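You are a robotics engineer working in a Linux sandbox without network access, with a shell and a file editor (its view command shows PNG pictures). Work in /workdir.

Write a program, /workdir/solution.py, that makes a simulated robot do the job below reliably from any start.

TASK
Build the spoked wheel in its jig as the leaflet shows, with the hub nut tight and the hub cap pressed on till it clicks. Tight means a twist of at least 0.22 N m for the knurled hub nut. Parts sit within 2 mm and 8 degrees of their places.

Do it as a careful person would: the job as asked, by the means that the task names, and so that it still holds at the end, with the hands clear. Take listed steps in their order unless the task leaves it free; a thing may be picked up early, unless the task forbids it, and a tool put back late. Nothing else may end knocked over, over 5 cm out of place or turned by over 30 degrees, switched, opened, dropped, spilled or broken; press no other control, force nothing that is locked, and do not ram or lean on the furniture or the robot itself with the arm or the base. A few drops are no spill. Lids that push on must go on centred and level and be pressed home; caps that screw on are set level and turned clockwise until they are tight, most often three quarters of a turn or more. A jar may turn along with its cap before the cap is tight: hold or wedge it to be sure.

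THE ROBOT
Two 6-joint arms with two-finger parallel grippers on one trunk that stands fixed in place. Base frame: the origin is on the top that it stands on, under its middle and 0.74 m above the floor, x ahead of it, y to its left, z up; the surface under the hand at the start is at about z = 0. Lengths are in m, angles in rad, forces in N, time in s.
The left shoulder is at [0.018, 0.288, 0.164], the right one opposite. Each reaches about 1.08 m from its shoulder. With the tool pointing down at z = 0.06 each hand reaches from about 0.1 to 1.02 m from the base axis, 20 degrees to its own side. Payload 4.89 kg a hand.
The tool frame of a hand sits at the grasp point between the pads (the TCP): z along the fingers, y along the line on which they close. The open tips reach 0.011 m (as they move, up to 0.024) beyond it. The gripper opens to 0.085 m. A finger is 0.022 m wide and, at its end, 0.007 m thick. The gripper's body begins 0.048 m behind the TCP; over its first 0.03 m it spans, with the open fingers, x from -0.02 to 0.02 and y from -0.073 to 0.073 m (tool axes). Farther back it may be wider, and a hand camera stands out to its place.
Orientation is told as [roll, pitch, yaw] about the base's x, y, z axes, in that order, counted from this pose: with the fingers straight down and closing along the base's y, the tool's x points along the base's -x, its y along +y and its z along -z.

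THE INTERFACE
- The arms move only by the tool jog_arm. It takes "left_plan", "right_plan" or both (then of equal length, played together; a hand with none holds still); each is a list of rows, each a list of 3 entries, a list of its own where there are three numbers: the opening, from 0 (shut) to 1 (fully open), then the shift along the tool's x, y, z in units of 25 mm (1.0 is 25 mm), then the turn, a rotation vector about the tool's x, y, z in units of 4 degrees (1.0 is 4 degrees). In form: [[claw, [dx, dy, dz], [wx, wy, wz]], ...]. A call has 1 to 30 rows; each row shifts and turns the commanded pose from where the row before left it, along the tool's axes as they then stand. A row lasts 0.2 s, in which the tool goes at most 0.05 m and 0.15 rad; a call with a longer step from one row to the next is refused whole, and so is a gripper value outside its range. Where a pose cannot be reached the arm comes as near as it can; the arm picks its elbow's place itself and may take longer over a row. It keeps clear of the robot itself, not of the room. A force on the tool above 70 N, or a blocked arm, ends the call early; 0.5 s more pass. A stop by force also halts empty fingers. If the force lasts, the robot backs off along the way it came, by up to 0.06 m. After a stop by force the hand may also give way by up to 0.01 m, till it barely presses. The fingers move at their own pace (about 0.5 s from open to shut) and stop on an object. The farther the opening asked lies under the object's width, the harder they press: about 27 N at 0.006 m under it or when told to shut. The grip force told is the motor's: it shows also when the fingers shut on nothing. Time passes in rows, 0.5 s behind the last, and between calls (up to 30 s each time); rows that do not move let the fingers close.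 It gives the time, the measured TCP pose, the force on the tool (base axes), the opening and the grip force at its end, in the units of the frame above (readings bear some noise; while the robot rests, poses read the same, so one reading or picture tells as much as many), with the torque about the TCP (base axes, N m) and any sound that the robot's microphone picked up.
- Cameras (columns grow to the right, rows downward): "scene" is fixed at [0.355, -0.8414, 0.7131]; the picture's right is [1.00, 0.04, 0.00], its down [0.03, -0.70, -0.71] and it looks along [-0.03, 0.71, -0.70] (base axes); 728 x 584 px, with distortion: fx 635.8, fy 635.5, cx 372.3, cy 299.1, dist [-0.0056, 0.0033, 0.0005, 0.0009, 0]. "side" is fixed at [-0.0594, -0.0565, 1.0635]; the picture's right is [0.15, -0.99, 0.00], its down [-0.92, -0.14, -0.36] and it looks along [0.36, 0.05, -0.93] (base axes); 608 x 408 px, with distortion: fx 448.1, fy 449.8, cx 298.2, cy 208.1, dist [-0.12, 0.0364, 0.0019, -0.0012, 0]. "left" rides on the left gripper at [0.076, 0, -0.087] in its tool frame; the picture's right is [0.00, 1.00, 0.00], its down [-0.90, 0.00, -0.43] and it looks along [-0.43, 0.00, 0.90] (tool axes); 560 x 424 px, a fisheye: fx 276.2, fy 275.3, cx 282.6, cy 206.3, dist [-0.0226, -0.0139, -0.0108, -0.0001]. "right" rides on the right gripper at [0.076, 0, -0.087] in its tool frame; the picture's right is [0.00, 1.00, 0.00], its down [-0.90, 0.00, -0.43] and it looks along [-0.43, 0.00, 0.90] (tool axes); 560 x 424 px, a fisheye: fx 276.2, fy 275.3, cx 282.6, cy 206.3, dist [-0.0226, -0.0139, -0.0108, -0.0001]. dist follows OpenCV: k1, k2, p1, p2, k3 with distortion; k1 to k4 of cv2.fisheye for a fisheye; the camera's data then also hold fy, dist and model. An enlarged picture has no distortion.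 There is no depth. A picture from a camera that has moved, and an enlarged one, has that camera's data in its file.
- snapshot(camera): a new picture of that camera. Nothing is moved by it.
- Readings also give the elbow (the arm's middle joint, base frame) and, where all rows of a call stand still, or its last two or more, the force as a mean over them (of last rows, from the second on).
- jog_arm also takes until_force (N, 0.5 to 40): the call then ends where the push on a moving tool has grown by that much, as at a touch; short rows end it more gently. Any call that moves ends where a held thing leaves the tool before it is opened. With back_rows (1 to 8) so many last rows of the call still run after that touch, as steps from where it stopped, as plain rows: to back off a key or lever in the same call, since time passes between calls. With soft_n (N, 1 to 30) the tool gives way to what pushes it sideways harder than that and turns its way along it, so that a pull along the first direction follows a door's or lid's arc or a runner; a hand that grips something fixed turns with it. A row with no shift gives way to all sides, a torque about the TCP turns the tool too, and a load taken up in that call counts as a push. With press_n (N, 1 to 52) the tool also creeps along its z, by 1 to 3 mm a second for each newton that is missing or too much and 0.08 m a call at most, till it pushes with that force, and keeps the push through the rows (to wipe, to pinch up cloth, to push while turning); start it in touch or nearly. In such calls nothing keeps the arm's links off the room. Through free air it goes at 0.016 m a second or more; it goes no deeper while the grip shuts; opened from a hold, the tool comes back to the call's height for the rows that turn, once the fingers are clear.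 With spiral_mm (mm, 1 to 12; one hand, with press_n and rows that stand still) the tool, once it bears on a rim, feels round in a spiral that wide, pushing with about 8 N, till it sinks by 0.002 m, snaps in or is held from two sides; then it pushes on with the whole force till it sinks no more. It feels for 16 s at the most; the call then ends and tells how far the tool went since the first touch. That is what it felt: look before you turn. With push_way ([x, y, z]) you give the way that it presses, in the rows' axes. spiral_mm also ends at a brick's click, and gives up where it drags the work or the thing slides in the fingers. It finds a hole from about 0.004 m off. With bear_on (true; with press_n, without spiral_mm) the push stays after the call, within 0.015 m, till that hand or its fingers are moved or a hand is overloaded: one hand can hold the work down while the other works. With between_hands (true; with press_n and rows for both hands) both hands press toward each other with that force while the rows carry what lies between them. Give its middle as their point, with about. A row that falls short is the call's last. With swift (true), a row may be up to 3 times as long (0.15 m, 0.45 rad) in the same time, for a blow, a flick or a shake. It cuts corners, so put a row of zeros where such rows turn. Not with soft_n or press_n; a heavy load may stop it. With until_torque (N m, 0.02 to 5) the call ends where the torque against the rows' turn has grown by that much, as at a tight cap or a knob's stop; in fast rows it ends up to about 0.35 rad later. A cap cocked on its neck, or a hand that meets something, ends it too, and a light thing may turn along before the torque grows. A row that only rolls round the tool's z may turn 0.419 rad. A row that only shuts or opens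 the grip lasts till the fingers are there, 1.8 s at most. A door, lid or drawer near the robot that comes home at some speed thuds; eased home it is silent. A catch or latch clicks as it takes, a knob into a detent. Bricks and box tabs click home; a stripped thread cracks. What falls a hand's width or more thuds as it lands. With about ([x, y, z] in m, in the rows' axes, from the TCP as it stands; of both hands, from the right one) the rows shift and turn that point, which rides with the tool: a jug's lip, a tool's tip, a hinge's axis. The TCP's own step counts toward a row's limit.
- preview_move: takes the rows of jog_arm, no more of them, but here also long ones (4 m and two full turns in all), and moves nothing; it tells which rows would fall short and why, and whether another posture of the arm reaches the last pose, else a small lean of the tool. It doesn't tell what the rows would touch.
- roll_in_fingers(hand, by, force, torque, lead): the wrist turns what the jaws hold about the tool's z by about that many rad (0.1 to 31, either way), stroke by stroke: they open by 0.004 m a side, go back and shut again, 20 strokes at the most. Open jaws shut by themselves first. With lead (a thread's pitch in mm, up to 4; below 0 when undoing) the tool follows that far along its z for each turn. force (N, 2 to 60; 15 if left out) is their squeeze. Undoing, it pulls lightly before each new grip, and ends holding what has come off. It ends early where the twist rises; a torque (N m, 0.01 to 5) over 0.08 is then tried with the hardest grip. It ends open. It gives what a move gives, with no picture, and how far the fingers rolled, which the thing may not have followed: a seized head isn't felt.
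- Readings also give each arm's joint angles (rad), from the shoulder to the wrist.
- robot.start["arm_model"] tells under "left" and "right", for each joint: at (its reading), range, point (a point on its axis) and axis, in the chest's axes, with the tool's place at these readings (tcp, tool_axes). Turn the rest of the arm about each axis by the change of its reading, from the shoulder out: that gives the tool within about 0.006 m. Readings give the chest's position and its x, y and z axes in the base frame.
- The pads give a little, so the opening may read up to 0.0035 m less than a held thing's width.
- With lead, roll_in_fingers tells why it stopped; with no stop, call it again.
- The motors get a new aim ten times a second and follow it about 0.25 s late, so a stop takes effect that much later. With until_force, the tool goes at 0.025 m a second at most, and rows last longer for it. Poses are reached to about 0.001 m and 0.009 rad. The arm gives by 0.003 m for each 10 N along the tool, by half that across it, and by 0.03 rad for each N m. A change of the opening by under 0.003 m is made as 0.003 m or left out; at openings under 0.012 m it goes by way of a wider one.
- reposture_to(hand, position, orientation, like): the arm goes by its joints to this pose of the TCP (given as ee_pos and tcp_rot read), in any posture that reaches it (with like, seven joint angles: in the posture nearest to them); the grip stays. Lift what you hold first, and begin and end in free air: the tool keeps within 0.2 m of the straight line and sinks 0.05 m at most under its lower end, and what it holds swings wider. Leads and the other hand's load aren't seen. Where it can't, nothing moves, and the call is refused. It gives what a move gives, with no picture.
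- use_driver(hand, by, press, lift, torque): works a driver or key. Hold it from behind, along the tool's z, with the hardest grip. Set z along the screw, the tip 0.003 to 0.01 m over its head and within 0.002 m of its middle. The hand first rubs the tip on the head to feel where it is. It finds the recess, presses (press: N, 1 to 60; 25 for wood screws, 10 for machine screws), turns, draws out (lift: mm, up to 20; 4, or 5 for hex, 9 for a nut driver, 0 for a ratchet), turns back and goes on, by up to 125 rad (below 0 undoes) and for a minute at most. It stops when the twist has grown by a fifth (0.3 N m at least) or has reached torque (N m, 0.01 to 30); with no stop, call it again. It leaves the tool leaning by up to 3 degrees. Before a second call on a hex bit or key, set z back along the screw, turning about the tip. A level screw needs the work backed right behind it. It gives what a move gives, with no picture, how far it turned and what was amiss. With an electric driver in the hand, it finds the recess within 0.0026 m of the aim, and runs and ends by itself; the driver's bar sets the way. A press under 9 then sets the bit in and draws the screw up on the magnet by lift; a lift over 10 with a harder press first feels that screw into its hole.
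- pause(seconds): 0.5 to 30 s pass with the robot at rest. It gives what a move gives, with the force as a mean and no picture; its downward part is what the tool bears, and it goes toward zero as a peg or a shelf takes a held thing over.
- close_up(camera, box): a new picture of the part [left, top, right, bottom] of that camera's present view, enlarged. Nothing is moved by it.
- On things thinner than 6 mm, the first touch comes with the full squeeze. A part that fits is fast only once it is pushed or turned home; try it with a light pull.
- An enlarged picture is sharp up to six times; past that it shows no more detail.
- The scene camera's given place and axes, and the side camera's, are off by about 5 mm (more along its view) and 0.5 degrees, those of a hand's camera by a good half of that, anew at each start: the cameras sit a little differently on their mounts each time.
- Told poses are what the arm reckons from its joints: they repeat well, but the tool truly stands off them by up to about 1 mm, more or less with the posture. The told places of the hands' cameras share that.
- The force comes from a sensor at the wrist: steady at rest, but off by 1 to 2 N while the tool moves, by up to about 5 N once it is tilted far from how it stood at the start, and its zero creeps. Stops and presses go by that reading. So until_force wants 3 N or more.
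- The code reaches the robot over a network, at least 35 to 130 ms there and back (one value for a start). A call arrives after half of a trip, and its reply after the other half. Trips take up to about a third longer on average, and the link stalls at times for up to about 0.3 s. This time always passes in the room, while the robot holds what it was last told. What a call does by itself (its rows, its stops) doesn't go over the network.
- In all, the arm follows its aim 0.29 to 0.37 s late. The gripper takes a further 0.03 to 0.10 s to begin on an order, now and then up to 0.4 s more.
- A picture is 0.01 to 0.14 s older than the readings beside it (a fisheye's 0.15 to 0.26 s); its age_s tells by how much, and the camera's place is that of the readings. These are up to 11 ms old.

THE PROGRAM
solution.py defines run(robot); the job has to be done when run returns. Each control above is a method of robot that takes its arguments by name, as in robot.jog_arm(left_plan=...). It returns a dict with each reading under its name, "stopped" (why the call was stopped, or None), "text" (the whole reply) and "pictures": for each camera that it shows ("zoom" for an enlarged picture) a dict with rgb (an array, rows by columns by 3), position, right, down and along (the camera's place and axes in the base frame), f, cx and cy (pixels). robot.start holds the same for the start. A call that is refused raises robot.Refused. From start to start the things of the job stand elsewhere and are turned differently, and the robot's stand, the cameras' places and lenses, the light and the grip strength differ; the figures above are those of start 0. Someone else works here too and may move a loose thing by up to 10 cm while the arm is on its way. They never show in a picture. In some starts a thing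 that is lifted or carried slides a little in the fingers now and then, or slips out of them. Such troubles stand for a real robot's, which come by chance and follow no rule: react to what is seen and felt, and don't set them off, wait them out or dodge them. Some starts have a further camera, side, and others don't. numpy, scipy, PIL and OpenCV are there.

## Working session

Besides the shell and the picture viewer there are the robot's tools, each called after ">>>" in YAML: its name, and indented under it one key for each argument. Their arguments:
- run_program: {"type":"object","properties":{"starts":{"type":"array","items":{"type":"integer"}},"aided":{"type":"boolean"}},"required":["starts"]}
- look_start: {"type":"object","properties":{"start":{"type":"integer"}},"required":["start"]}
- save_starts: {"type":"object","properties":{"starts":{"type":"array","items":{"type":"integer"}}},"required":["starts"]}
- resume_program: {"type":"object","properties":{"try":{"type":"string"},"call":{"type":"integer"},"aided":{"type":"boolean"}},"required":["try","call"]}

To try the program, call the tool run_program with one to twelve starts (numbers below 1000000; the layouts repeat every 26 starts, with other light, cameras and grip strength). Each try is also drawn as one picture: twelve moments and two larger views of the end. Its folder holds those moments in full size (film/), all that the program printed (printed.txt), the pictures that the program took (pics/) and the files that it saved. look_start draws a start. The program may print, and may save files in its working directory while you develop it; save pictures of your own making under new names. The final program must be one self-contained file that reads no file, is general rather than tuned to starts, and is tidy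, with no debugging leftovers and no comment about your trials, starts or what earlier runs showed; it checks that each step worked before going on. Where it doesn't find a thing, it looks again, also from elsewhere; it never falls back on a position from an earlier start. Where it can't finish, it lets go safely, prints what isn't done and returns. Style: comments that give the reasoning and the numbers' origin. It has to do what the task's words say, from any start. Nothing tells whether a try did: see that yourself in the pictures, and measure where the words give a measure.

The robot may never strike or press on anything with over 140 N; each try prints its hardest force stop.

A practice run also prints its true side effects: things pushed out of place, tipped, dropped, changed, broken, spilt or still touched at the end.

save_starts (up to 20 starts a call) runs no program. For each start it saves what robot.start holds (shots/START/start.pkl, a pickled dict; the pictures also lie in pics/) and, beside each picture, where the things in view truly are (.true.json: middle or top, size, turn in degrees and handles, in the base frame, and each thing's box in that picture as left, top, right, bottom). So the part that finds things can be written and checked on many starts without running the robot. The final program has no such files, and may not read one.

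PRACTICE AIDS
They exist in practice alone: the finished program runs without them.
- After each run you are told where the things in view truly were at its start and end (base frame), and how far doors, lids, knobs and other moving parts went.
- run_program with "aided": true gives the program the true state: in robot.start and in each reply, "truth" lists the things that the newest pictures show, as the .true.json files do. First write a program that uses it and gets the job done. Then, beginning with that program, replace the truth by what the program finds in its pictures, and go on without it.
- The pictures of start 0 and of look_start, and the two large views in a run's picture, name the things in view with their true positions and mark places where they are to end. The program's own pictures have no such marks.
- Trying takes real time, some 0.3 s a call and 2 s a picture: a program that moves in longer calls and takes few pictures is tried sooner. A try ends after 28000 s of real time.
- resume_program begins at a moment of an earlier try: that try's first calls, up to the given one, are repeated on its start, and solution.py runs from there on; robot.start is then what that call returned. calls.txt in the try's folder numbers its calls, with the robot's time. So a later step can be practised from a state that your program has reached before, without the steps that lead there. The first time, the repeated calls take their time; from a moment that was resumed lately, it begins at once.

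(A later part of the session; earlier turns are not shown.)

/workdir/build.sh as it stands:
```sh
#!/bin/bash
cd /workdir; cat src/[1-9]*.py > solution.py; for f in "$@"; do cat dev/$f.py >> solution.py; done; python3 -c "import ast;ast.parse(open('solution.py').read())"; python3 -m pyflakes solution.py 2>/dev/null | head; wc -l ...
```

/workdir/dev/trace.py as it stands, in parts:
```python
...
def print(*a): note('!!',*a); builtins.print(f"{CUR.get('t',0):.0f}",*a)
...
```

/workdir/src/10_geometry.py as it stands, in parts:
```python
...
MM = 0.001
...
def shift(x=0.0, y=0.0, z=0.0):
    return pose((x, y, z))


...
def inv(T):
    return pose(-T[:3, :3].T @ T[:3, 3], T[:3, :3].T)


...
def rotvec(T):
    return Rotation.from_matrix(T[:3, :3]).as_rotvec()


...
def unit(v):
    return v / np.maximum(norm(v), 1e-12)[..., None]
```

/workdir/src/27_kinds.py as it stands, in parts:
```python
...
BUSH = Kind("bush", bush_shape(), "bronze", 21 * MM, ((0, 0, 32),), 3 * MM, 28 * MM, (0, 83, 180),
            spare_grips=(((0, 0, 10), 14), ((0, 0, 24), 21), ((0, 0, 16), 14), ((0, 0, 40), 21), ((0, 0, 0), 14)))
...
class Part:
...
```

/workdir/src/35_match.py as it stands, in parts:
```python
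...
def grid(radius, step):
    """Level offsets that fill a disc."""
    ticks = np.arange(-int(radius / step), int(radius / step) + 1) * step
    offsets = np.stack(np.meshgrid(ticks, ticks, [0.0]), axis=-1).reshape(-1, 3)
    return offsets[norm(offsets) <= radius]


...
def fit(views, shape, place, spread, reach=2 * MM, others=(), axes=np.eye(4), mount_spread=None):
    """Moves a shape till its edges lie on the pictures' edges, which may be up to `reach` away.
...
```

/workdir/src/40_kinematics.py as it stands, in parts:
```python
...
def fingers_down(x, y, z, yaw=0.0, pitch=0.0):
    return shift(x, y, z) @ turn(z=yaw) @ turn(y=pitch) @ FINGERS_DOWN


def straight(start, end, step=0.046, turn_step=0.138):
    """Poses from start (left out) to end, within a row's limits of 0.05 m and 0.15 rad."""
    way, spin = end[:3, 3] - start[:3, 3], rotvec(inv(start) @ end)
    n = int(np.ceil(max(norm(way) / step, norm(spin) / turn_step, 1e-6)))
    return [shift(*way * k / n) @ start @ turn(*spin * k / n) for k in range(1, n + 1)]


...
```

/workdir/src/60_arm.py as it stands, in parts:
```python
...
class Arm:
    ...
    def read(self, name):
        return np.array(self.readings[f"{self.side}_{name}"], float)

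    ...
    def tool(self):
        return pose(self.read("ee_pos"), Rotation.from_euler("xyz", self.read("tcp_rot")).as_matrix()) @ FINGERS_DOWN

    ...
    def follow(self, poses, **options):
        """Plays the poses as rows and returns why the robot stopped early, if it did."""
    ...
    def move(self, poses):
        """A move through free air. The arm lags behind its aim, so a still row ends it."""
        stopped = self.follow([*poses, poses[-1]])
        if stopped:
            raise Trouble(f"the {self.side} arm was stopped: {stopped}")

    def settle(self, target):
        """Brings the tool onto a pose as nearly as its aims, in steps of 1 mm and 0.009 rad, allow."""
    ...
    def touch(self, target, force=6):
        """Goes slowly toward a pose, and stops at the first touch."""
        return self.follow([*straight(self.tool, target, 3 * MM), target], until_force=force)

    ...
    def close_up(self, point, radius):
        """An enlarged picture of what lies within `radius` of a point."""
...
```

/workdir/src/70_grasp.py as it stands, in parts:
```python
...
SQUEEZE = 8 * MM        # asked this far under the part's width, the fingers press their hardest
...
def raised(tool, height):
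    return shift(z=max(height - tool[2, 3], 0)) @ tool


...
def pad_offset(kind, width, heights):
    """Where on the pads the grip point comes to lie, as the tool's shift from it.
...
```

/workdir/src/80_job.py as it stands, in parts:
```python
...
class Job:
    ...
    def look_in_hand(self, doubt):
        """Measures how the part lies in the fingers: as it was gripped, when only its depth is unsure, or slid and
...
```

```bash
cd /workdir && cat src/10_geometry.py src/40_kinematics.py | grep -v '^$'
```

```text
"""Builds the spoked wheel in its jig.
The leaflet's order is: hub, five lower spokes, slotted ring, five upper spokes, cover, nut, bush, cap.
Things are found by fitting wire models to the edges in the hand cameras' pictures; the fixed cameras
are too coarse for seats with under 1 mm of play. A survey from above tells roughly where everything
is. Each part is then measured from close by before it is taken, again in the fingers, and once more
in its seat, which it finds by feel. One arm works while the other is parked, except at the nut, where
the other holds the rim. A part that has been moved or has slipped is searched for and taken anew.
"""
import re
from contextlib import contextmanager, suppress
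from copy import copy
from dataclasses import dataclass, replace
from functools import cached_property, partial
from itertools import cycle, islice, product
import cv2
import numpy as np
from scipy.optimize import linear_sum_assignment
from scipy.sparse.csgraph import dijkstra
from scipy.spatial import cKDTree
from scipy.spatial.transform import Rotation
MM = 0.001
UP = np.array([0.0, 0.0, 1.0])
# --------------------------------------------------------------------------
# Poses are 4 x 4 matrices; lengths are in metres unless a name says mm.
# --------------------------------------------------------------------------
def pose(p=(0, 0, 0), R=np.eye(3)):
    T = np.eye(4)
    T[:3, :3], T[:3, 3] = R, p
    return T
def turn(x=0.0, y=0.0, z=0.0):
    return pose(R=cv2.Rodrigues(np.array([x, y, z], float))[0])
def shift(x=0.0, y=0.0, z=0.0):
    return pose((x, y, z))
def nudge(v):
    """The pose of a shift v[:3] and a rotation vector v[3:]."""
    return shift(*v[:3]) @ turn(*v[3:6])
def turned_about(point, *rotation):
    return shift(*point) @ turn(*rotation) @ shift(*-point)
def inv(T):
    return pose(-T[:3, :3].T @ T[:3, 3], T[:3, :3].T)
def apply(T, points):
    return np.asarray(points, float) @ T[:3, :3].T + T[:3, 3]
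def rotvec(T):
    return Rotation.from_matrix(T[:3, :3]).as_rotvec()
def yaw_of(T):
    return np.arctan2(T[1, 0], T[0, 0])
def tilt_of(T):
    return np.arccos(np.clip(T[2, 2], -1, 1))
def wrap(angle, period=2 * np.pi):
    return (angle + period / 2) % period - period / 2
def norm(v):
    return np.linalg.norm(v, axis=-1)
def unit(v):
    return v / np.maximum(norm(v), 1e-12)[..., None]
# --------------------------------------------------------------------------
# The arms' geometry, as robot.start["arm_model"] gives it. The left arm is
# the right one's mirror image. Of the seven readings the third is no joint.
# --------------------------------------------------------------------------
OTHER = {"left": "right", "right": "left"}
MIRROR = {"right": np.eye(4), "left": np.diag([1.0, -1.0, 1.0, 1.0])}
SHOULDER = np.array([0.06, -0.42, 0.164])
UPPER_ARM, FOREARM, WRIST_ASIDE, WRIST_AHEAD, WRIST_TO_TCP = 0.425, 0.392, 0.134, 0.1, 0.242
FINGERS_DOWN = turn(y=np.pi)
CAMERA_MOUNT = shift(0.0763, 0, -0.0868) @ turn(y=-0.4454) @ turn(z=np.pi / 2)
WIDE_OPEN = 0.085
def tool_at(side, joints):
    base, upper, elbow, wrist, lean, roll = joints
    pitch = upper + elbow - wrist
    centre = (UPPER_ARM * np.sin(upper) + FOREARM * np.sin(upper + elbow) + WRIST_AHEAD * np.cos(pitch),
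              WRIST_ASIDE,
              UPPER_ARM * np.cos(upper) + FOREARM * np.cos(upper + elbow) - WRIST_AHEAD * np.sin(pitch))
    tool = (shift(*SHOULDER) @ turn(z=base) @ shift(*centre) @ turn(y=pitch) @ turn(x=np.pi / 2 - lean)
            @ turn(z=-roll) @ FINGERS_DOWN @ shift(z=WRIST_TO_TCP))
    return MIRROR[side] @ tool @ MIRROR[side]
def joints_for(side, tool, slack=0.0):
    """The elbow-up posture for a tool pose, or None where it is out of comfortable reach."""
    tool = MIRROR[side] @ tool @ MIRROR[side]
    centre = tool[:3, 3] - WRIST_TO_TCP * tool[:3, 2] - SHOULDER
    out = norm(centre[:2])
    if out < 0.26 - slack:    # nearer than this, the hand meets its own shoulder
        return None
    base = np.arctan2(centre[1], centre[0]) - np.arcsin(WRIST_ASIDE / out)
    M = turn(z=-base) @ tool @ FINGERS_DOWN
    pitch, lean, roll = np.arctan2(M[0, 2], M[2, 2]), np.arccos(-M[1, 2]), np.arctan2(-M[1, 0], M[1, 1])
    ahead = np.sqrt(out ** 2 - WRIST_ASIDE ** 2) - WRIST_AHEAD * np.cos(pitch)
    above = centre[2] + WRIST_AHEAD * np.sin(pitch)
    bend = (ahead ** 2 + above ** 2 - UPPER_ARM ** 2 - FOREARM ** 2) / (2 * UPPER_ARM * FOREARM)
    if not np.cos(2.8) < bend < np.cos(0.3) + slack or abs(lean - np.pi / 2) > 1.2 or abs(roll) > 2.9 + slack:
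        return None
    elbow = np.arccos(bend)
    upper = np.arctan2(ahead, above) - np.arctan2(FOREARM * np.sin(elbow), UPPER_ARM + FOREARM * bend)
    return np.array([base, upper, elbow, upper + elbow - pitch, lean, roll])
def tip_reach(opening):
    """How far the fingertips stand beyond the TCP: the links swing forward as they close.
    Measured by touching the table with these openings.
    """
    return np.interp(opening / MM, [10, 20, 30, 42, 57, 70, 85], [24.3, 24.2, 23.5, 22.2, 19.5, 16.1, 11.0]) * MM
def fingers_down(x, y, z, yaw=0.0, pitch=0.0):
    return shift(x, y, z) @ turn(z=yaw) @ turn(y=pitch) @ FINGERS_DOWN
def straight(start, end, step=0.046, turn_step=0.138):
    """Poses from start (left out) to end, within a row's limits of 0.05 m and 0.15 rad."""
    way, spin = end[:3, 3] - start[:3, 3], rotvec(inv(start) @ end)
    n = int(np.ceil(max(norm(way) / step, norm(spin) / turn_step, 1e-6)))
    return [shift(*way * k / n) @ start @ turn(*spin * k / n) for k in range(1, n + 1)]
def through(*stations):
    return [row for a, b in zip(stations, stations[1:]) for row in straight(a, b)]
def swept(side, start, end, keep_height=True):
    """Poses from start to end by even joint motion, which keeps the wrist off its stops and
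    the hand off its own shoulder. None if some of it is out of reach."""
    first, last = joints_for(side, start, slack=0.02), joints_for(side, end)
    if first is None or last is None:
        return None
    shares = np.linspace(0, 1, 2 + int(np.abs(last - first).max() / 0.12))[1:-1]
    stations = [tool_at(side, first + (last - first) * share) for share in shares]
    if keep_height:
        for station, share in zip(stations, shares):
            station[2, 3] = start[2, 3] + (end[2, 3] - start[2, 3]) * share
        if any(joints_for(side, station, slack=0.02) is None for station in stations):
            return None
    return through(start, *stations, end)
def gripper_shape(opening):
    """What the fingers and their links hide from the hand's own camera, in the tool's axes."""
    s = Shape()
    half, tip = opening / 2 / MM, tip_reach(opening) / MM
    boxes = [(11.3, half - 0.4, half + 7.5, tip - 42, tip - 1.5), (9, half, half + 15, tip - 42, tip - 7),
             (14, half + 1.5, half + 22, tip - 55, tip - 36), (14, half + 14, half + 42, tip - 75, tip - 42)]
    for share in (0, 0.33, 0.67, 1):        # the inner link runs from the finger to the palm
        y, z = half + 2 + share * (5 - half), tip - 55 + share * (-25 - tip)
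        boxes.append((19.5, y, y + 45, z - 12, z + 3))
    for x, y0, y1, z0, z1 in boxes:
        s.box((-x, y0, z0), (x, y1, z1))
        s.box((-x, -y1, z0), (x, -y0, z1))
    return s
def hand_balls(opening):
    """Balls (x, y, z, radius) that fill the hand, in the tool's axes. The first six are the fingertips."""
    half, tip = opening / 2 / MM, tip_reach(opening) / MM
    finger = [(x, half + 3.5, tip - 3, 3) for x in (-8.3, 0, 8.3)]
    finger += [(x, half + 7, tip - back, 7) for x in (-4, 4) for back in (13, 23, 33)]
    finger += [(0, half + 13, tip - 48, 15), (0, half + 28, tip - 60, 15), (0, 0.5 * half + 37, -70, 20)]
    balls = [(x, side * y, z, r) for x, y, z, r in finger for side in (-1, 1)]
    balls += [(0, 0, -70, 22), (0, 0, -110, 42), (0, 0, -165, 48), (0, 0, -242, 68), (82, 0, -100, 30)]
    return np.array(balls) * MM
def arm_balls(side, joints):
    """Balls along the forearm, and beside its ends for the elbow and the first wrist joint, in the base frame."""
    base, upper, elbow = joints[:3]
    along, aside, radii = np.array([(0, 1, 0.06), (0, 0, 0.06), (0.6, 0, 0.05), (0.8, 0, 0.05), (1, 0, 0.06),
                                    (1, 1, 0.06)]).T
    points = np.c_[UPPER_ARM * np.sin(upper) + along * FOREARM * np.sin(upper + elbow), aside * WRIST_ASIDE,
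                   UPPER_ARM * np.cos(upper) + along * FOREARM * np.cos(upper + elbow)]
    return np.c_[apply(MIRROR[side] @ shift(*SHOULDER) @ turn(z=base), points), radii]
def shoulder_shape(upper_arm):
    """The right arm's foot and shoulder, turned with its first joint, and its upper arm if that stands upright."""
    s = Shape()
    s.tube(0, 76, 0, 30)
    s.tube(0, 62, 30, 235)
    for half_x, half_z in ((60, 25), (45, 45), (25, 60)):
        s.box((-half_x, 0, 164 - half_z), (half_x, 208, 164 + half_z))
    if upper_arm:
        s.tube(0, 55, 164, 650, at=(0, 138))
    return s
def mast_shape():
    s = Shape()
    s.tube(0, 48, 0, 95)
    s.box((-80, -28, 85), (80, 28, 115))
    for k in range(9):      # the pole leans back by a fifth
        s.tube(0, 32, 95 + 100 * k, 195 + 100 * k, at=(-20 * k, 0))
    return s
def shoulder_at(side, base):
    return MIRROR[side] @ shift(*SHOULDER[:2]) @ turn(z=base)
# Parked, an arm stands folded over its own foot with the upper arm behind it, off the work.
PARKED = np.array([1.48, 0, 0.35, 0.35, np.pi / 2, 0])
OWN_SHOULDER, PARKED_ARM, MAST = shoulder_shape(False), shoulder_shape(True), mast_shape()
```

```bash
cd /workdir && cat > dev/bush1.py <<'EOF'


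# ---- DEV ONLY
def run(robot):
    np.set_printoptions(precision=2,suppress=True,linewidth=200)
    rd=dict(robot.start); rd.update(robot.pause(seconds=.5)); a=Arm(robot,'left',rd); a.claw=BUSH.width-SQUEEZE
    T0=a.tool; print('at',T0[:3,3]*1e3,a.read('tcp_rot'),a.read('opening'))
    for force in (4,):
      for o in sorted(grid(1.6*MM,.5*MM),key=lambda o:(round(o[0],5),o[1])):
        T=shift(*o)@T0; a.move([T]); p=a.tool[:3,3]-T0[:3,3]
        r=a.touch(shift(z=-12*MM)@T,force=force); q=a.tool[:3,3]-T0[:3,3]
        print(o[:2]*1e3,p[:2]*1e3,q*1e3,bool(r))
        a.move([raised(a.tool,T0[2,3])])
EOF
./build.sh bush1; grep -n "def grid" -A6 src/*.py; grep -n "SQUEEZE =" src/*.py
```

```text
2272 solution.py
src/35_match.py:6:def grid(radius, step):
src/35_match.py-7-    """Level offsets that fill a disc."""
src/35_match.py-8-    ticks = np.arange(-int(radius / step), int(radius / step) + 1) * step
src/35_match.py-9-    offsets = np.stack(np.meshgrid(ticks, ticks, [0.0]), axis=-1).reshape(-1, 3)
src/35_match.py-10-    return offsets[norm(offsets) <= radius]
src/35_match.py-11-
src/35_match.py-12-
src/70_grasp.py:8:SQUEEZE = 8 * MM        # asked this far under the part's width, the fingers press their hardest
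```

>>> resume_program:
  try: "032_start1044"
  call: 456

```text
start 1044: the program ran to its end; ended at 930 s after 113 calls; force stops 0; side effects: wh bush is still touched; picture: runs/034_start1044/film.png
truly, at the start (base frame, m): wheel hub middle [0.584, 0.314, 0.031], turned -152.0 degrees; slotted hub ring middle [0.489, 0.173, 0.008], turned 27.0 degrees; hub cover middle [0.388, -0.221, 0.005], turned -31.0 degrees; steel spoke middle [0.285, 0.31, 0.022], turned 13.0 degrees; steel spoke middle [0.295, 0.273, 0.022], turned 13.0 degrees; steel spoke middle [0.305, 0.235, 0.022], turned 15.0 degrees; steel spoke middle [0.314, 0.197, 0.022], turned 16.0 degrees; steel spoke middle [0.324, 0.159, 0.022], turned 14.0 degrees; steel spoke middle [0.26, -0.223, 0.022], turned 1.0 degrees; steel spoke middle [0.259, -0.262, 0.022], turned -1.0 degrees; steel spoke middle [0.259, -0.301, 0.022], turned -2.0 degrees; steel spoke middle [0.259, -0.34, 0.022], turned -1.0 degrees; steel spoke middle [0.259, -0.379, 0.022], turned 1.0 degrees; flanged axle bush middle [0.412, -0.31, 0.018], turned 77.0 degrees; knurled hub nut middle [0.052, -0.295, 0.006], turned 79.0 degrees; domed hub cap middle [0.442, -0.417, 0.012], turned 31.0 degrees
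truly, at the end (base frame, m): wheel hub middle [0.306, -0.035, 0.046], turned -164.0 degrees; slotted hub ring middle [0.306, -0.035, 0.04], turned 16.0 degrees; hub cover middle [0.306, -0.035, 0.052], turned -32.0 degrees; steel spoke middle [0.355, -0.071, 0.046], turned -36.0 degrees; steel spoke middle [0.367, -0.035, 0.029], turned 1.0 degrees; steel spoke middle [0.257, -0.07, 0.029], turned -144.0 degrees; steel spoke middle [0.325, -0.092, 0.029], turned -72.0 degrees; steel spoke middle [0.325, 0.022, 0.029], turned 73.0 degrees; steel spoke middle [0.356, 0.0, 0.046], turned 37.0 degrees; steel spoke middle [0.288, 0.023, 0.046], turned 109.0 degrees; steel spoke middle [0.287, -0.092, 0.046], turned -108.0 degrees; steel spoke middle [0.246, -0.034, 0.046], turned -180.0 degrees; steel spoke middle [0.258, 0.001, 0.029], turned 144.0 degrees; flanged axle bush middle [0.307, -0.035, 0.097], turned 76.0 degrees; knurled hub nut middle [0.306, -0.035, 0.062], turned 106.0 degrees; domed hub cap middle [0.442, -0.417, 0.012], turned 31.0 degrees
at [306.5 -35.9 129. ] [ 0.   -0.01 -0.26] 0.0207
[-1.5 -0.5] [-1.3 -0.3] [-1.3 -0.3  0.1] True
[-1.5  0. ] [-1.7  0.1] [-1.4  0.   0.1] True
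[-1.5  0.5] [-1.8  0.2] [-1.4  0.2 -0.3] True
[-1. -1.] [-1.7 -0.1] [-0.8 -0.8 -0.2] True
[-1.  -0.5] [-1.8 -0.2] [-1.8 -0.2 -0.1] True
[-1.  0.] [-1.6 -0.3] [-1.2 -0.2 -0.2] True
[-1.   0.5] [-0.7  0.5] [-0.6  0.2 -0.5] True
[-1.  1.] [-0.7  1.3] [-0.6  1.2 -0.4] True
[-0.5 -1.5] [-0.9 -1.1] [-0.6 -1.2 -0.6] True
[-0.5 -1. ] [-0.9 -1.1] [-0.2 -1.8 -0.7] True
[-0.5 -0.5] [-1.  -1.2] [ -0.9   0.5 -11.8] False
[-0.5  0. ] [-1.1  0. ] [ 0.   0.6 -1. ] True
[-0.5  0.5] [-0.4  0.6] [-0.2  0.5 -1.1] True
[-0.5  1. ] [-0.7  0.7] [-0.4  0.5 -1.3] True
[-0.5  1.5] [-0.4  1.7] [ 0.1  1.4 -1. ] True
[ 0.  -1.5] [-0.3 -1. ] [ 0.  -1.1 -0.9] True
[ 0. -1.] [-0.2 -1.1] [ 0.  -1.1 -1. ] True
[ 0.  -0.5] [ 0.2 -1.1] [ 0.1 -1.1 -1.1] True
[0. 0.] [ 0.6 -0.2] [ 0.8 -0.3 -1.2] True
[0.  0.5] [0.  0.1] [ 0.7  0.7 -1.4] True
[0. 1.] [-0.6  1.3] [-0.4  1.5 -0.1] True
[0.  1.5] [-0.5  1.4] [-0.3  1.2 -0.1] True
[ 0.5 -1.5] [ 1.  -1.7] [ 1.  -1.9 -1.3] True
[ 0.5 -1. ] [ 0.7 -0.9] [  0.2  -0.6 -12.1] False
[ 0.5 -0.5] [ 1.1 -0.7] [ 1.  -1.  -1.7] True
[0.5 0. ] [ 0.1 -0.6] [ 0.8  0.  -1.8] True
[0.5 0.5] [0.7 0.5] [ 0.   0.8 -2.1] True
[0.5 1. ] [0.2 0.6] [ 0.1  0.7 -0.7] True
[0.5 1.5] [0.7 1.2] [ 0.8  1.3 -0.5] True
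[ 1. -1.] [ 0.4 -0.9] [  0.8  -0.8 -11.8] False
[ 1.  -0.5] [ 1.1 -0.3] [ 1.2 -0.1 -2. ] True
[1. 0.] [ 1.4 -0.1] [ 1.5 -0.4 -2.2] True
[1.  0.5] [ 1.4 -0.4] [ 2.  -0.2 -2. ] True
[1. 1.] [1.5 1.3] [ 1.7  1.1 -1.1] True
[ 1.5 -0.5] [ 1.4 -1.1] [ 1.4 -0.9 -2.6] True
[1.5 0. ] [ 1.9 -0.1] [ 2.1 -0.1 -0.9] True
[1.5 0.5] [1.2 0.3] [ 1.7  0.1 -2.6] True
```

```bash
cd /workdir && cat > dev/bush2.py <<'EOF'


# ---- DEV ONLY
def run(robot):
    np.set_printoptions(precision=1,suppress=True,linewidth=200)
    rd=dict(robot.start); rd.update(robot.pause(seconds=.5)); a=Arm(robot,'left',rd); a.claw=BUSH.width-SQUEEZE
    a.white=np.ones(3)
    T0=a.tool; rng=np.random.default_rng(1); h=inv(fingers_down(0,0,.032)@pad_offset(BUSH,.021,[(0,.0045)]))
    def inhand():
        a.settle(shift(z=.03)@T0); a.hold=h; a.part=Part(BUSH,a.tool@h); J=Job.__new__(Job); J.arm=a; J.look_in_hand(1)
        v=a.close_up(a.part.middle,.035); P=fit([v],BUSH.shape,a.part.place,np.array([2,.7,2,20,150,50])*MM,1.5*MM,axes=a.tool); H=inv(a.tool)@P
        print('inhand foot',(H[:3,3]-h[:3,3])*1e3,np.degrees(rotvec(H@inv(h)))); a.part=None
    inhand()
    for force in (2,3):
      for trial in range(12):
        o=np.r_[np.array([.3,-.5])+rng.uniform(.5,1.3)*unit(rng.normal(size=2)),0]*MM
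        T=shift(*o)@T0; a.settle(shift(z=3*MM)@T); t0=rd['t']
        r=a.touch(shift(z=-8*MM)@T,force=4); z0=a.tool[2,3]; out=[]
        for k in range(6):
            if a.tool[2,3]<z0-2*MM or not r: break
            C=raised(T,a.tool[2,3]); st=[a.tool]+[shift(2*MM*np.cos(b),2*MM*np.sin(b))@C for b in 2.75*np.arange(4*k,4*k+4)]
            rows=[a.tool]*2+[row for p,q in zip(st,st[1:]) for row in straight(p,q,1.5*MM)]
            s=a.follow(rows,press_n=force); out.append(((a.tool-T0)[:3,3]*1e3,a.read('contact_force'),s and s[-40:]))
        print(force,o[:2]*1e3,'z0 %.1f'%((z0-T0[2,3])*1e3),len(out),'t %.1f'%(rd['t']-t0),*out[-1:] and out[-1])
        a.move(straight(a.tool,raised(a.tool,T0[2,3]+3*MM)))
      inhand()
EOF
./build.sh bush2
```

```text
2285 solution.py
```

>>> resume_program:
  try: "032_start1044"
  call: 456

```text
start 1044: the program ran to its end; ended at 1255 s after 203 calls; force stops 0; side effects: wh bush is still touched; picture: runs/035_start1044/film.png
truly, at the start (base frame, m): wheel hub middle [0.584, 0.314, 0.031], turned -152.0 degrees; slotted hub ring middle [0.489, 0.173, 0.008], turned 27.0 degrees; hub cover middle [0.388, -0.221, 0.005], turned -31.0 degrees; steel spoke middle [0.285, 0.31, 0.022], turned 13.0 degrees; steel spoke middle [0.295, 0.273, 0.022], turned 13.0 degrees; steel spoke middle [0.305, 0.235, 0.022], turned 15.0 degrees; steel spoke middle [0.314, 0.197, 0.022], turned 16.0 degrees; steel spoke middle [0.324, 0.159, 0.022], turned 14.0 degrees; steel spoke middle [0.26, -0.223, 0.022], turned 1.0 degrees; steel spoke middle [0.259, -0.262, 0.022], turned -1.0 degrees; steel spoke middle [0.259, -0.301, 0.022], turned -2.0 degrees; steel spoke middle [0.259, -0.34, 0.022], turned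 -1.0 degrees; steel spoke middle [0.259, -0.379, 0.022], turned 1.0 degrees; flanged axle bush middle [0.412, -0.31, 0.018], turned 77.0 degrees; knurled hub nut middle [0.052, -0.295, 0.006], turned 79.0 degrees; domed hub cap middle [0.442, -0.417, 0.012], turned 31.0 degrees
truly, at the end (base frame, m): wheel hub middle [0.306, -0.035, 0.046], turned -164.0 degrees; slotted hub ring middle [0.306, -0.034, 0.04], turned 17.0 degrees; hub cover middle [0.306, -0.035, 0.052], turned -32.0 degrees; steel spoke middle [0.355, -0.07, 0.046], turned -36.0 degrees; steel spoke middle [0.367, -0.035, 0.029], turned 0.0 degrees; steel spoke middle [0.258, -0.07, 0.029], turned -144.0 degrees; steel spoke middle [0.325, -0.092, 0.029], turned -72.0 degrees; steel spoke middle [0.325, 0.022, 0.029], turned 73.0 degrees; steel spoke middle [0.355, 0.001, 0.046], turned 36.0 degrees; steel spoke middle [0.288, 0.023, 0.046], turned 109.0 degrees; steel spoke middle [0.287, -0.092, 0.046], turned -108.0 degrees; steel spoke middle [0.246, -0.034, 0.046], turned -179.0 degrees; steel spoke middle [0.258, 0.001, 0.029], turned 144.0 degrees; flanged axle bush middle [0.302, -0.034, 0.128], turned 86.0 degrees; knurled hub nut middle [0.306, -0.035, 0.062], turned 106.0 degrees; domed hub cap middle [0.442, -0.417, 0.012], turned 31.0 degrees
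inhand foot [ 2.8 -0.3  2.4] [0.1 0.4 0.1]
2 [ 1.1 -0.2] z0 0.0 1 t 4.4 [ 0.5  1.1 -2.1] [ 0.2 -3.5  0.7] None
2 [1.4 0.1] z0 0.0 1 t 4.5 [ 0.8  1.3 -2.5] [ 0.2 -3.7  0.9] None
2 [1.3 0.1] z0 -8.8 0 t 1.6
2 [0.3 0. ] z0 -0.5 2 t 8.0 [ 1.5  1.  -6.2] [-2.3 -2.3  1.1] None
2 [ 0.1 -1.2] z0 1.2 3 t 11.1 [ 1.4 -1.7 -5.9] [-0.5  5.   1.7] None
2 [ 0.4 -1.4] z0 -0.9 1 t 4.6 [-0.8 -0.3 -3.1] [ 0.9 -1.5  0.5] None
2 [-0.4 -0.5] z0 0.4 2 t 7.7 [ 0.5  0.4 -6.6] [-2.1 -1.6  0.1] None
2 [ 0.9 -0.1] z0 0.3 1 t 4.2 [-0.4  1.7 -4.8] [ 0.7 -3.9  1.4] None
2 [-1.  -0.6] z0 0.2 2 t 7.9 [ 0.2  0.3 -3.1] [-1.7 -0.3  0. ] None
2 [0.8 0. ] z0 -1.4 2 t 8.0 [ 2.1  1.4 -7.7] [-2.2 -2.4 -0.2] None
2 [-0.3 -0.7] z0 0.2 6 t 21.6 [ 0.9 -0.2 -0.7] [-0.3  0.2  0.5] None
2 [1.  0.2] z0 -1.0 6 t 21.9 [ 2.6  1.8 -1.3] [-0.2 -0.3  0.4] None
inhand foot [10.6 -0.  -1.8] [-0.2 13.1  0.2]
3 [-0.6 -0.4] z0 -0.8 6 t 21.9 [-0.1  0.6 -1.1] [-0.3  0.2 -0.2] None
3 [-0.6 -1. ] z0 -0.8 6 t 21.8 [ 1.2  0.4 -1.4] [ 0.1 -0.1 -0.4] None
3 [-0.4 -0.6] z0 -1.1 6 t 21.7 [ 1.3  0.6 -1.6] [-0.2 -0.3  1.8] None
3 [ 0.4 -1.4] z0 -1.2 6 t 21.9 [ 1.  -0.3 -1.7] [ 0.  -0.3  0.4] None
3 [ 1.4 -0.1] z0 -1.6 6 t 21.9 [ 2.   1.2 -2. ] [ 0.1 -0.4  0.3] None
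3 [ 0.8 -0.9] z0 -1.5 6 t 22.4 [ 2.8  0.8 -2.6] [ 0.1 -0.6  0.7] None
3 [-0.1 -0.1] z0 -1.8 6 t 22.2 [ 1.1  1.8 -1.9] [-0.3 -0.9  0.7] None
3 [-0.9 -0.8] z0 -1.7 6 t 22.0 [ 0.2  0.3 -1.7] [ 0.  -0.2 -0.1] None
3 [ 0.4 -1. ] z0 -1.9 6 t 22.3 [ 0.9  0.2 -2.1] [ 0.1 -0.3 -0.4] None
3 [ 0.8 -1.6] z0 -2.1 6 t 22.1 [ 1.5 -0.5 -2.2] [ 0.2 -0.4  0.5] None
3 [ 0.7 -1.4] z0 -2.2 6 t 22.3 [ 2.   0.1 -2.7] [ 0.  -0.3  0. ] None
3 [ 0.9 -0.6] z0 -2.7 6 t 22.6 [ 2.3  0.3 -3.1] [-0.3  0.1  1.6] None
inhand foot [13.8 -0.1 -3.4] [-0.1 21.4  0.2]
```

```bash
cd /workdir && cat dev/ed.py && cat src/70_grasp.py
```

```text
def _p(f): return '/workdir/'+(f if '/' in f else f'src/{f}.py')
def sub(f,a,b,n=1):
    f=_p(f); s=open(f).read(); assert s.count(a)>=1,(f,a); assert n!=1 or s.count(a)==1,('many',f,a); open(f,'w').write(s.replace(a,b))
def cut(f,a,b,new):
    f=_p(f); s=open(f).read(); i=s.index(a); j=s.index(b,i+1) if b else len(s); open(f,'w').write(s[:i]+new+s[j:])
# --------------------------------------------------------------------------
# Choosing how to take a part
# --------------------------------------------------------------------------

CRUISE = 0.145          # a TCP height at which even the hub, held, passes over the built wheel
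STAND_OFF = 0.10        # from so far behind its grasp the hand takes a last look at a part
PLAYS = (16 * MM, 7 * MM, 4 * MM)       # the fingers come down this much wider than the part; less where it is tight
SQUEEZE = 8 * MM        # asked this far under the part's width, the fingers press their hardest
DETOUR = 4.0            # what setting a part down to take it anew costs, against about 0 for the best direct grasp
CHANGE_OF_ARMS = 1.2    # and what parking one arm and calling the other costs
LEANS = (-0.8, -0.65, -0.45, -0.25, 0, 0.25, 0.45, 0.65, 0.8, 0.95, 1.1)    # farther, camera or wrist meet the table


@dataclass(eq=False)
class Grasp:
    tool: np.ndarray
    width: float        # of the part between the pads
    set_down: tuple     # the hand's lean and bank for setting the part down to take it anew; None: it goes straight in
    cost: float
    plays: tuple = PLAYS
    side: str = None
    opening: float = None
    way_out: list = ()


def raised(tool, height):
    return shift(z=max(height - tool[2, 3], 0)) @ tool


def lifted(tool):
    """Where the hand goes from a grasp: up till the part is free, then back the way it came."""
    return shift(z=0.04) @ tool @ shift(z=-0.06)


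def close_by(tool, other):
    return norm((tool - other)[:3, 3]) < 20 * MM and norm(rotvec(inv(tool) @ other)) < 0.3


def pad_offset(kind, width, heights):
    """Where on the pads the grip point comes to lie, as the tool's shift from it.

    `heights` lists (lean, height of the grip point over the surface) for taking and for setting down.
    A leaning fingertip dips one corner, which has to stay 1.5 mm over the surface in both.
    """
    aside, depth = np.meshgrid(np.arange(-6, 7) * MM, np.arange(kind.depth, -2.1 * MM, -0.5 * MM))
    fits = np.all([height - depth * np.cos(lean) + aside * np.sin(lean) - 11 * MM * abs(np.sin(lean)) > 1.49 * MM
                   for lean, height in heights], axis=0)
    if not fits.any():
        return None
    deepest = np.argmax(np.where(fits, depth - 0.2 * np.abs(aside), -1))
    return shift(aside.flat[deepest], 0, depth.flat[deepest] - tip_reach(width))


def straight_holds(part):
    """Yields the grasps in which the part can go straight to its seat.

    A slight lean, or a bank across a thin spoke, takes the hand's bulk away from what stands close by.
    """
    kind = part.kind
    # A spoke that doesn't lie flat on a surface is borne at its ends, with room under its middle.
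    flat = kind is SPOKE and part.rests_on(*FLOORS)
    spins, banks = ((0, np.pi), (0, -0.17, 0.17)) if kind is SPOKE else (np.arange(24) * np.pi / 12, (0,))
    for lean in (0, -0.25, 0.25):
        offset = pad_offset(kind, kind.width, [(lean, 2 * MM if flat else kind.depth + 1.5 * MM)])
        for (rank, grip), spin, bank in product(enumerate(np.array(kind.grips) * MM), spins, banks):
            tool = part.place @ fingers_down(*grip, spin, lean) @ turn(x=bank) @ offset
            if tilt_of(tool @ FINGERS_DOWN) < 0.8:
                cost = 0.5 * rank + (8 if flat else 3) * abs(lean) + 6 * abs(bank) + tilt_of(tool @ FINGERS_DOWN)
                yield Grasp(tool, kind.width, None, cost)


def passing_holds(part):
    """Yields grasps, with the jaws closing about level, from which the part is set down
    in the open, as nearly upright as the wrist can turn it."""
    kind, axis = part.kind, part.place[:3, 2]
    if kind is SPOKE or abs(axis[2]) < 0.96:
        along = part.place[:3, 0] if kind is SPOKE else axis
        yaws, banks = np.arctan2(along[1], along[0]) + np.array([0, np.pi]), (0, -0.25, 0.25)
    else:
        yaws, banks = np.arange(24) * np.pi / 12, (0,)
    rests = [(sign * tilt, kind.resting(tilt)) for tilt in np.radians(sorted(kind.tilts)) for sign in (1, -1)]
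    grips = [(np.array(grip) * MM, kind.width) for grip in kind.grips]
    grips += [(np.array(grip) * MM, width * MM) for grip, width in kind.spare_grips]
    # A thin spoke is held better by fingertips that pass it, though it then falls a little when it is set down.
    manners = list(product((5 * MM, 2.5 * MM, 0) if kind is SPOKE else (0,), banks))
    for (rank, (grip, width)), yaw, lean in product(enumerate(grips), yaws, LEANS):
        point = apply(part.place, grip)
        tilt = np.arctan2(axis @ (np.cos(yaw), np.sin(yaw), 0), axis[2])
        for rest, resting in rests:
            after = np.clip(wrap(lean + rest - tilt), LEANS[0], LEANS[-1])
            short = abs(after - wrap(lean + rest - tilt))
            if short < 0.2:     # from so near, every part tips the rest of the way by itself
                break
        else:
            continue
        no_better = abs(rest) > max(abs(tilt) - 0.5, 0.1)
        cost = DETOUR + 2 * abs(rest) + 3 * no_better + 6 * short + abs(after - 0.1) + abs(lean) + 0.2 * rank
        for more, bank in manners:
            tool = fingers_down(*point, yaw, lean) @ turn(x=bank)
            heights = [(lean, point[2] - part.foot + more), (after, apply(resting, grip)[2] + more)]
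            askew = abs(tool[:3, 1] @ axis)
            if askew < 0.4 and (offset := pad_offset(kind, width, heights)) is not None:
                shallow = ((manners[0][0] - more) / (3 * MM)) ** 2
                yield Grasp(tool @ offset, width, (after, 0), cost + shallow + abs(bank) + 3 * askew)


def edge_holds(part):
    """Yields grasps by its faces of a spoke that stands on its edge. Set down banked, it topples."""
    if part.kind is not SPOKE or abs(part.place[2, 1]) < 0.6:
        return
    for x, roll, spin, lean in product((-40, -52, -28, -64, -16, -76, -4), (-1, 1), (0, np.pi), (0, -0.3, 0.3)):
        edge_up = part.place @ shift(x * MM, 0, 2 * MM) @ turn(x=roll * np.pi / 2)
        tool = edge_up @ fingers_down(0, 0, 0, spin, lean) @ pad_offset(SPOKE, 4 * MM, [(lean, 3.5 * MM)])
        if (steepness := tilt_of(tool @ FINGERS_DOWN)) < 1.0:
            yield Grasp(tool, 4 * MM, (lean, 0.6), DETOUR + 1 + abs(x + 36) / 40 + steepness + abs(lean))


def wall_holds(part):
    """Yields grasps with one finger in the part's hole, which need the least room round it."""
    kind, middle = part.kind, part.kind.shape.middle
    if kind.bore:
        inner = np.sqrt(kind.bore ** 2 - (11 * MM) ** 2)        # the flat pad bears on the hole with its edges
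        face = part.place @ shift(*middle) @ turn(y=np.pi * (part.place[2, 2] < 0))
        for spin, side in product(np.arange(24) * np.pi / 12, (-1, 1)):
            wall = side * (inner + kind.width / 2) / 2
            tool = face @ fingers_down(0, 0, -1.5 * MM, spin) @ shift(0, wall, -tip_reach(0))
            if tilt_of(face) < 0.9:
                yield Grasp(tool, kind.width / 2 - inner, (0, 0), DETOUR + 3 + 2 * tilt_of(part.place), PLAYS[1:])


def awkward_holds(part, holds):
    """Yields the holds banked a little more, and less deep, for a part that lies in a tight corner."""
    backs = (0,) if part.kind is SPOKE else (0, part.kind.depth / 2)
    for hold, bank, back in product(holds, (-0.25, -0.12, 0, 0.12, 0.25), backs):
        tool = hold.tool @ turned_about((tip_reach(hold.width) - part.kind.depth) * UP, bank) @ shift(z=-back)
        yield replace(hold, tool=tool, cost=hold.cost + 2 + abs(bank) + back / MM, plays=PLAYS[1:])


def pressing_holds(part):
    """Yields poses with the fingertips on top of a lying spoke, to draw it away from what it lies against."""
    if part.kind is SPOKE and tilt_of(part.place) < 0.3:
        for x, y, spin in product((-36, -52, -20), (-5.5, 5.5), (0, np.pi)):
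            tool = part.place @ fingers_down(x * MM, y * MM, 5 * MM, spin) @ shift(z=-tip_reach(0))
            yield Grasp(tool, 0.0, (0, 0), DETOUR + abs(x + 36) / 16, PLAYS[2:])


def rated(bench, part, arm, holds):
    """The holds with room for a hand, each with its cost: best is roomy, untried, and near the arm that is at work."""
    grasps = []
    for side, play, width in product(OTHER, PLAYS, {hold.width for hold in holds}):
        some = [hold for hold in holds if hold.width == width and play in hold.plays]
        for opening in (width + play, width):
            rooms = bench.room(side, [hold.tool for hold in some], opening, part, clutter=False)
            some = [hold for hold, room in zip(some, rooms) if room > 0.5 * MM]
        tools = [hold.tool @ shift(z=-back) for hold in some for back in (5 * MM, 0.015, 0.03, STAND_OFF)]
        # The clutter's true shape isn't known, so it only counts against a grasp; the fingers feel their way.
        rooms, guesses = (bench.room(side, tools, width + play, part, clutter=clutter).reshape(-1, 4).min(1)
                          for clutter in (False, part.foot < BOARD_TOP / 2))
        for hold, room, guess in zip(some, rooms, guesses):
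            tool, behind = hold.tool, hold.tool @ shift(z=-STAND_OFF)
            joints, *on_the_way = (joints_for(side, at) for at in (tool, behind, raised(lifted(tool), CRUISE)))
            if room <= 0.5 * MM or any(posture is None for posture in (joints, *on_the_way)):
                continue
            roll = 0.1 * abs(joints[5] - arm.joints[5]) + 0.03 * joints[5] ** 2
            travel = roll + 0.4 * (not close_by(arm.tool, behind))
            cramped = 2 * np.clip(1 - guess / (12 * MM), 0, 2) ** 2 + 3 * (guess < 0) - 8 * guess
            cramped += (PLAYS.index(play) - bool(bench.tried)) ** 2     # narrower fingers may pass what they met
            tried = sum(norm((tool - old)[:3, 3]) < 12 * MM and abs(tool[:3, 1] @ old[:3, 1]) > 0.9
                        for old in bench.tried)
            grasps.append(replace(hold, cost=hold.cost + travel + cramped + 3 * tried, side=side, opening=width + play))
    return grasps


def grasps_of(bench, part, arm):
    """Yields the good direct grasps, the best of all others, and the awkward ones. Each list takes long to work out."""
    direct = rated(bench, part, arm, list(straight_holds(part)))
    yield [grasp for grasp in direct if grasp.cost < DETOUR]
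    holds = [*passing_holds(part), *edge_holds(part), *wall_holds(part)]
    others = rated(bench, part, arm, [*holds, *pressing_holds(part)])
    others += [grasp for grasp in direct if grasp.cost >= DETOUR]
    yield sorted(others, key=lambda grasp: grasp.cost)[:150]
    yield sorted(rated(bench, part, arm, list(awkward_holds(part, holds))), key=lambda grasp: grasp.cost)[:150]
```

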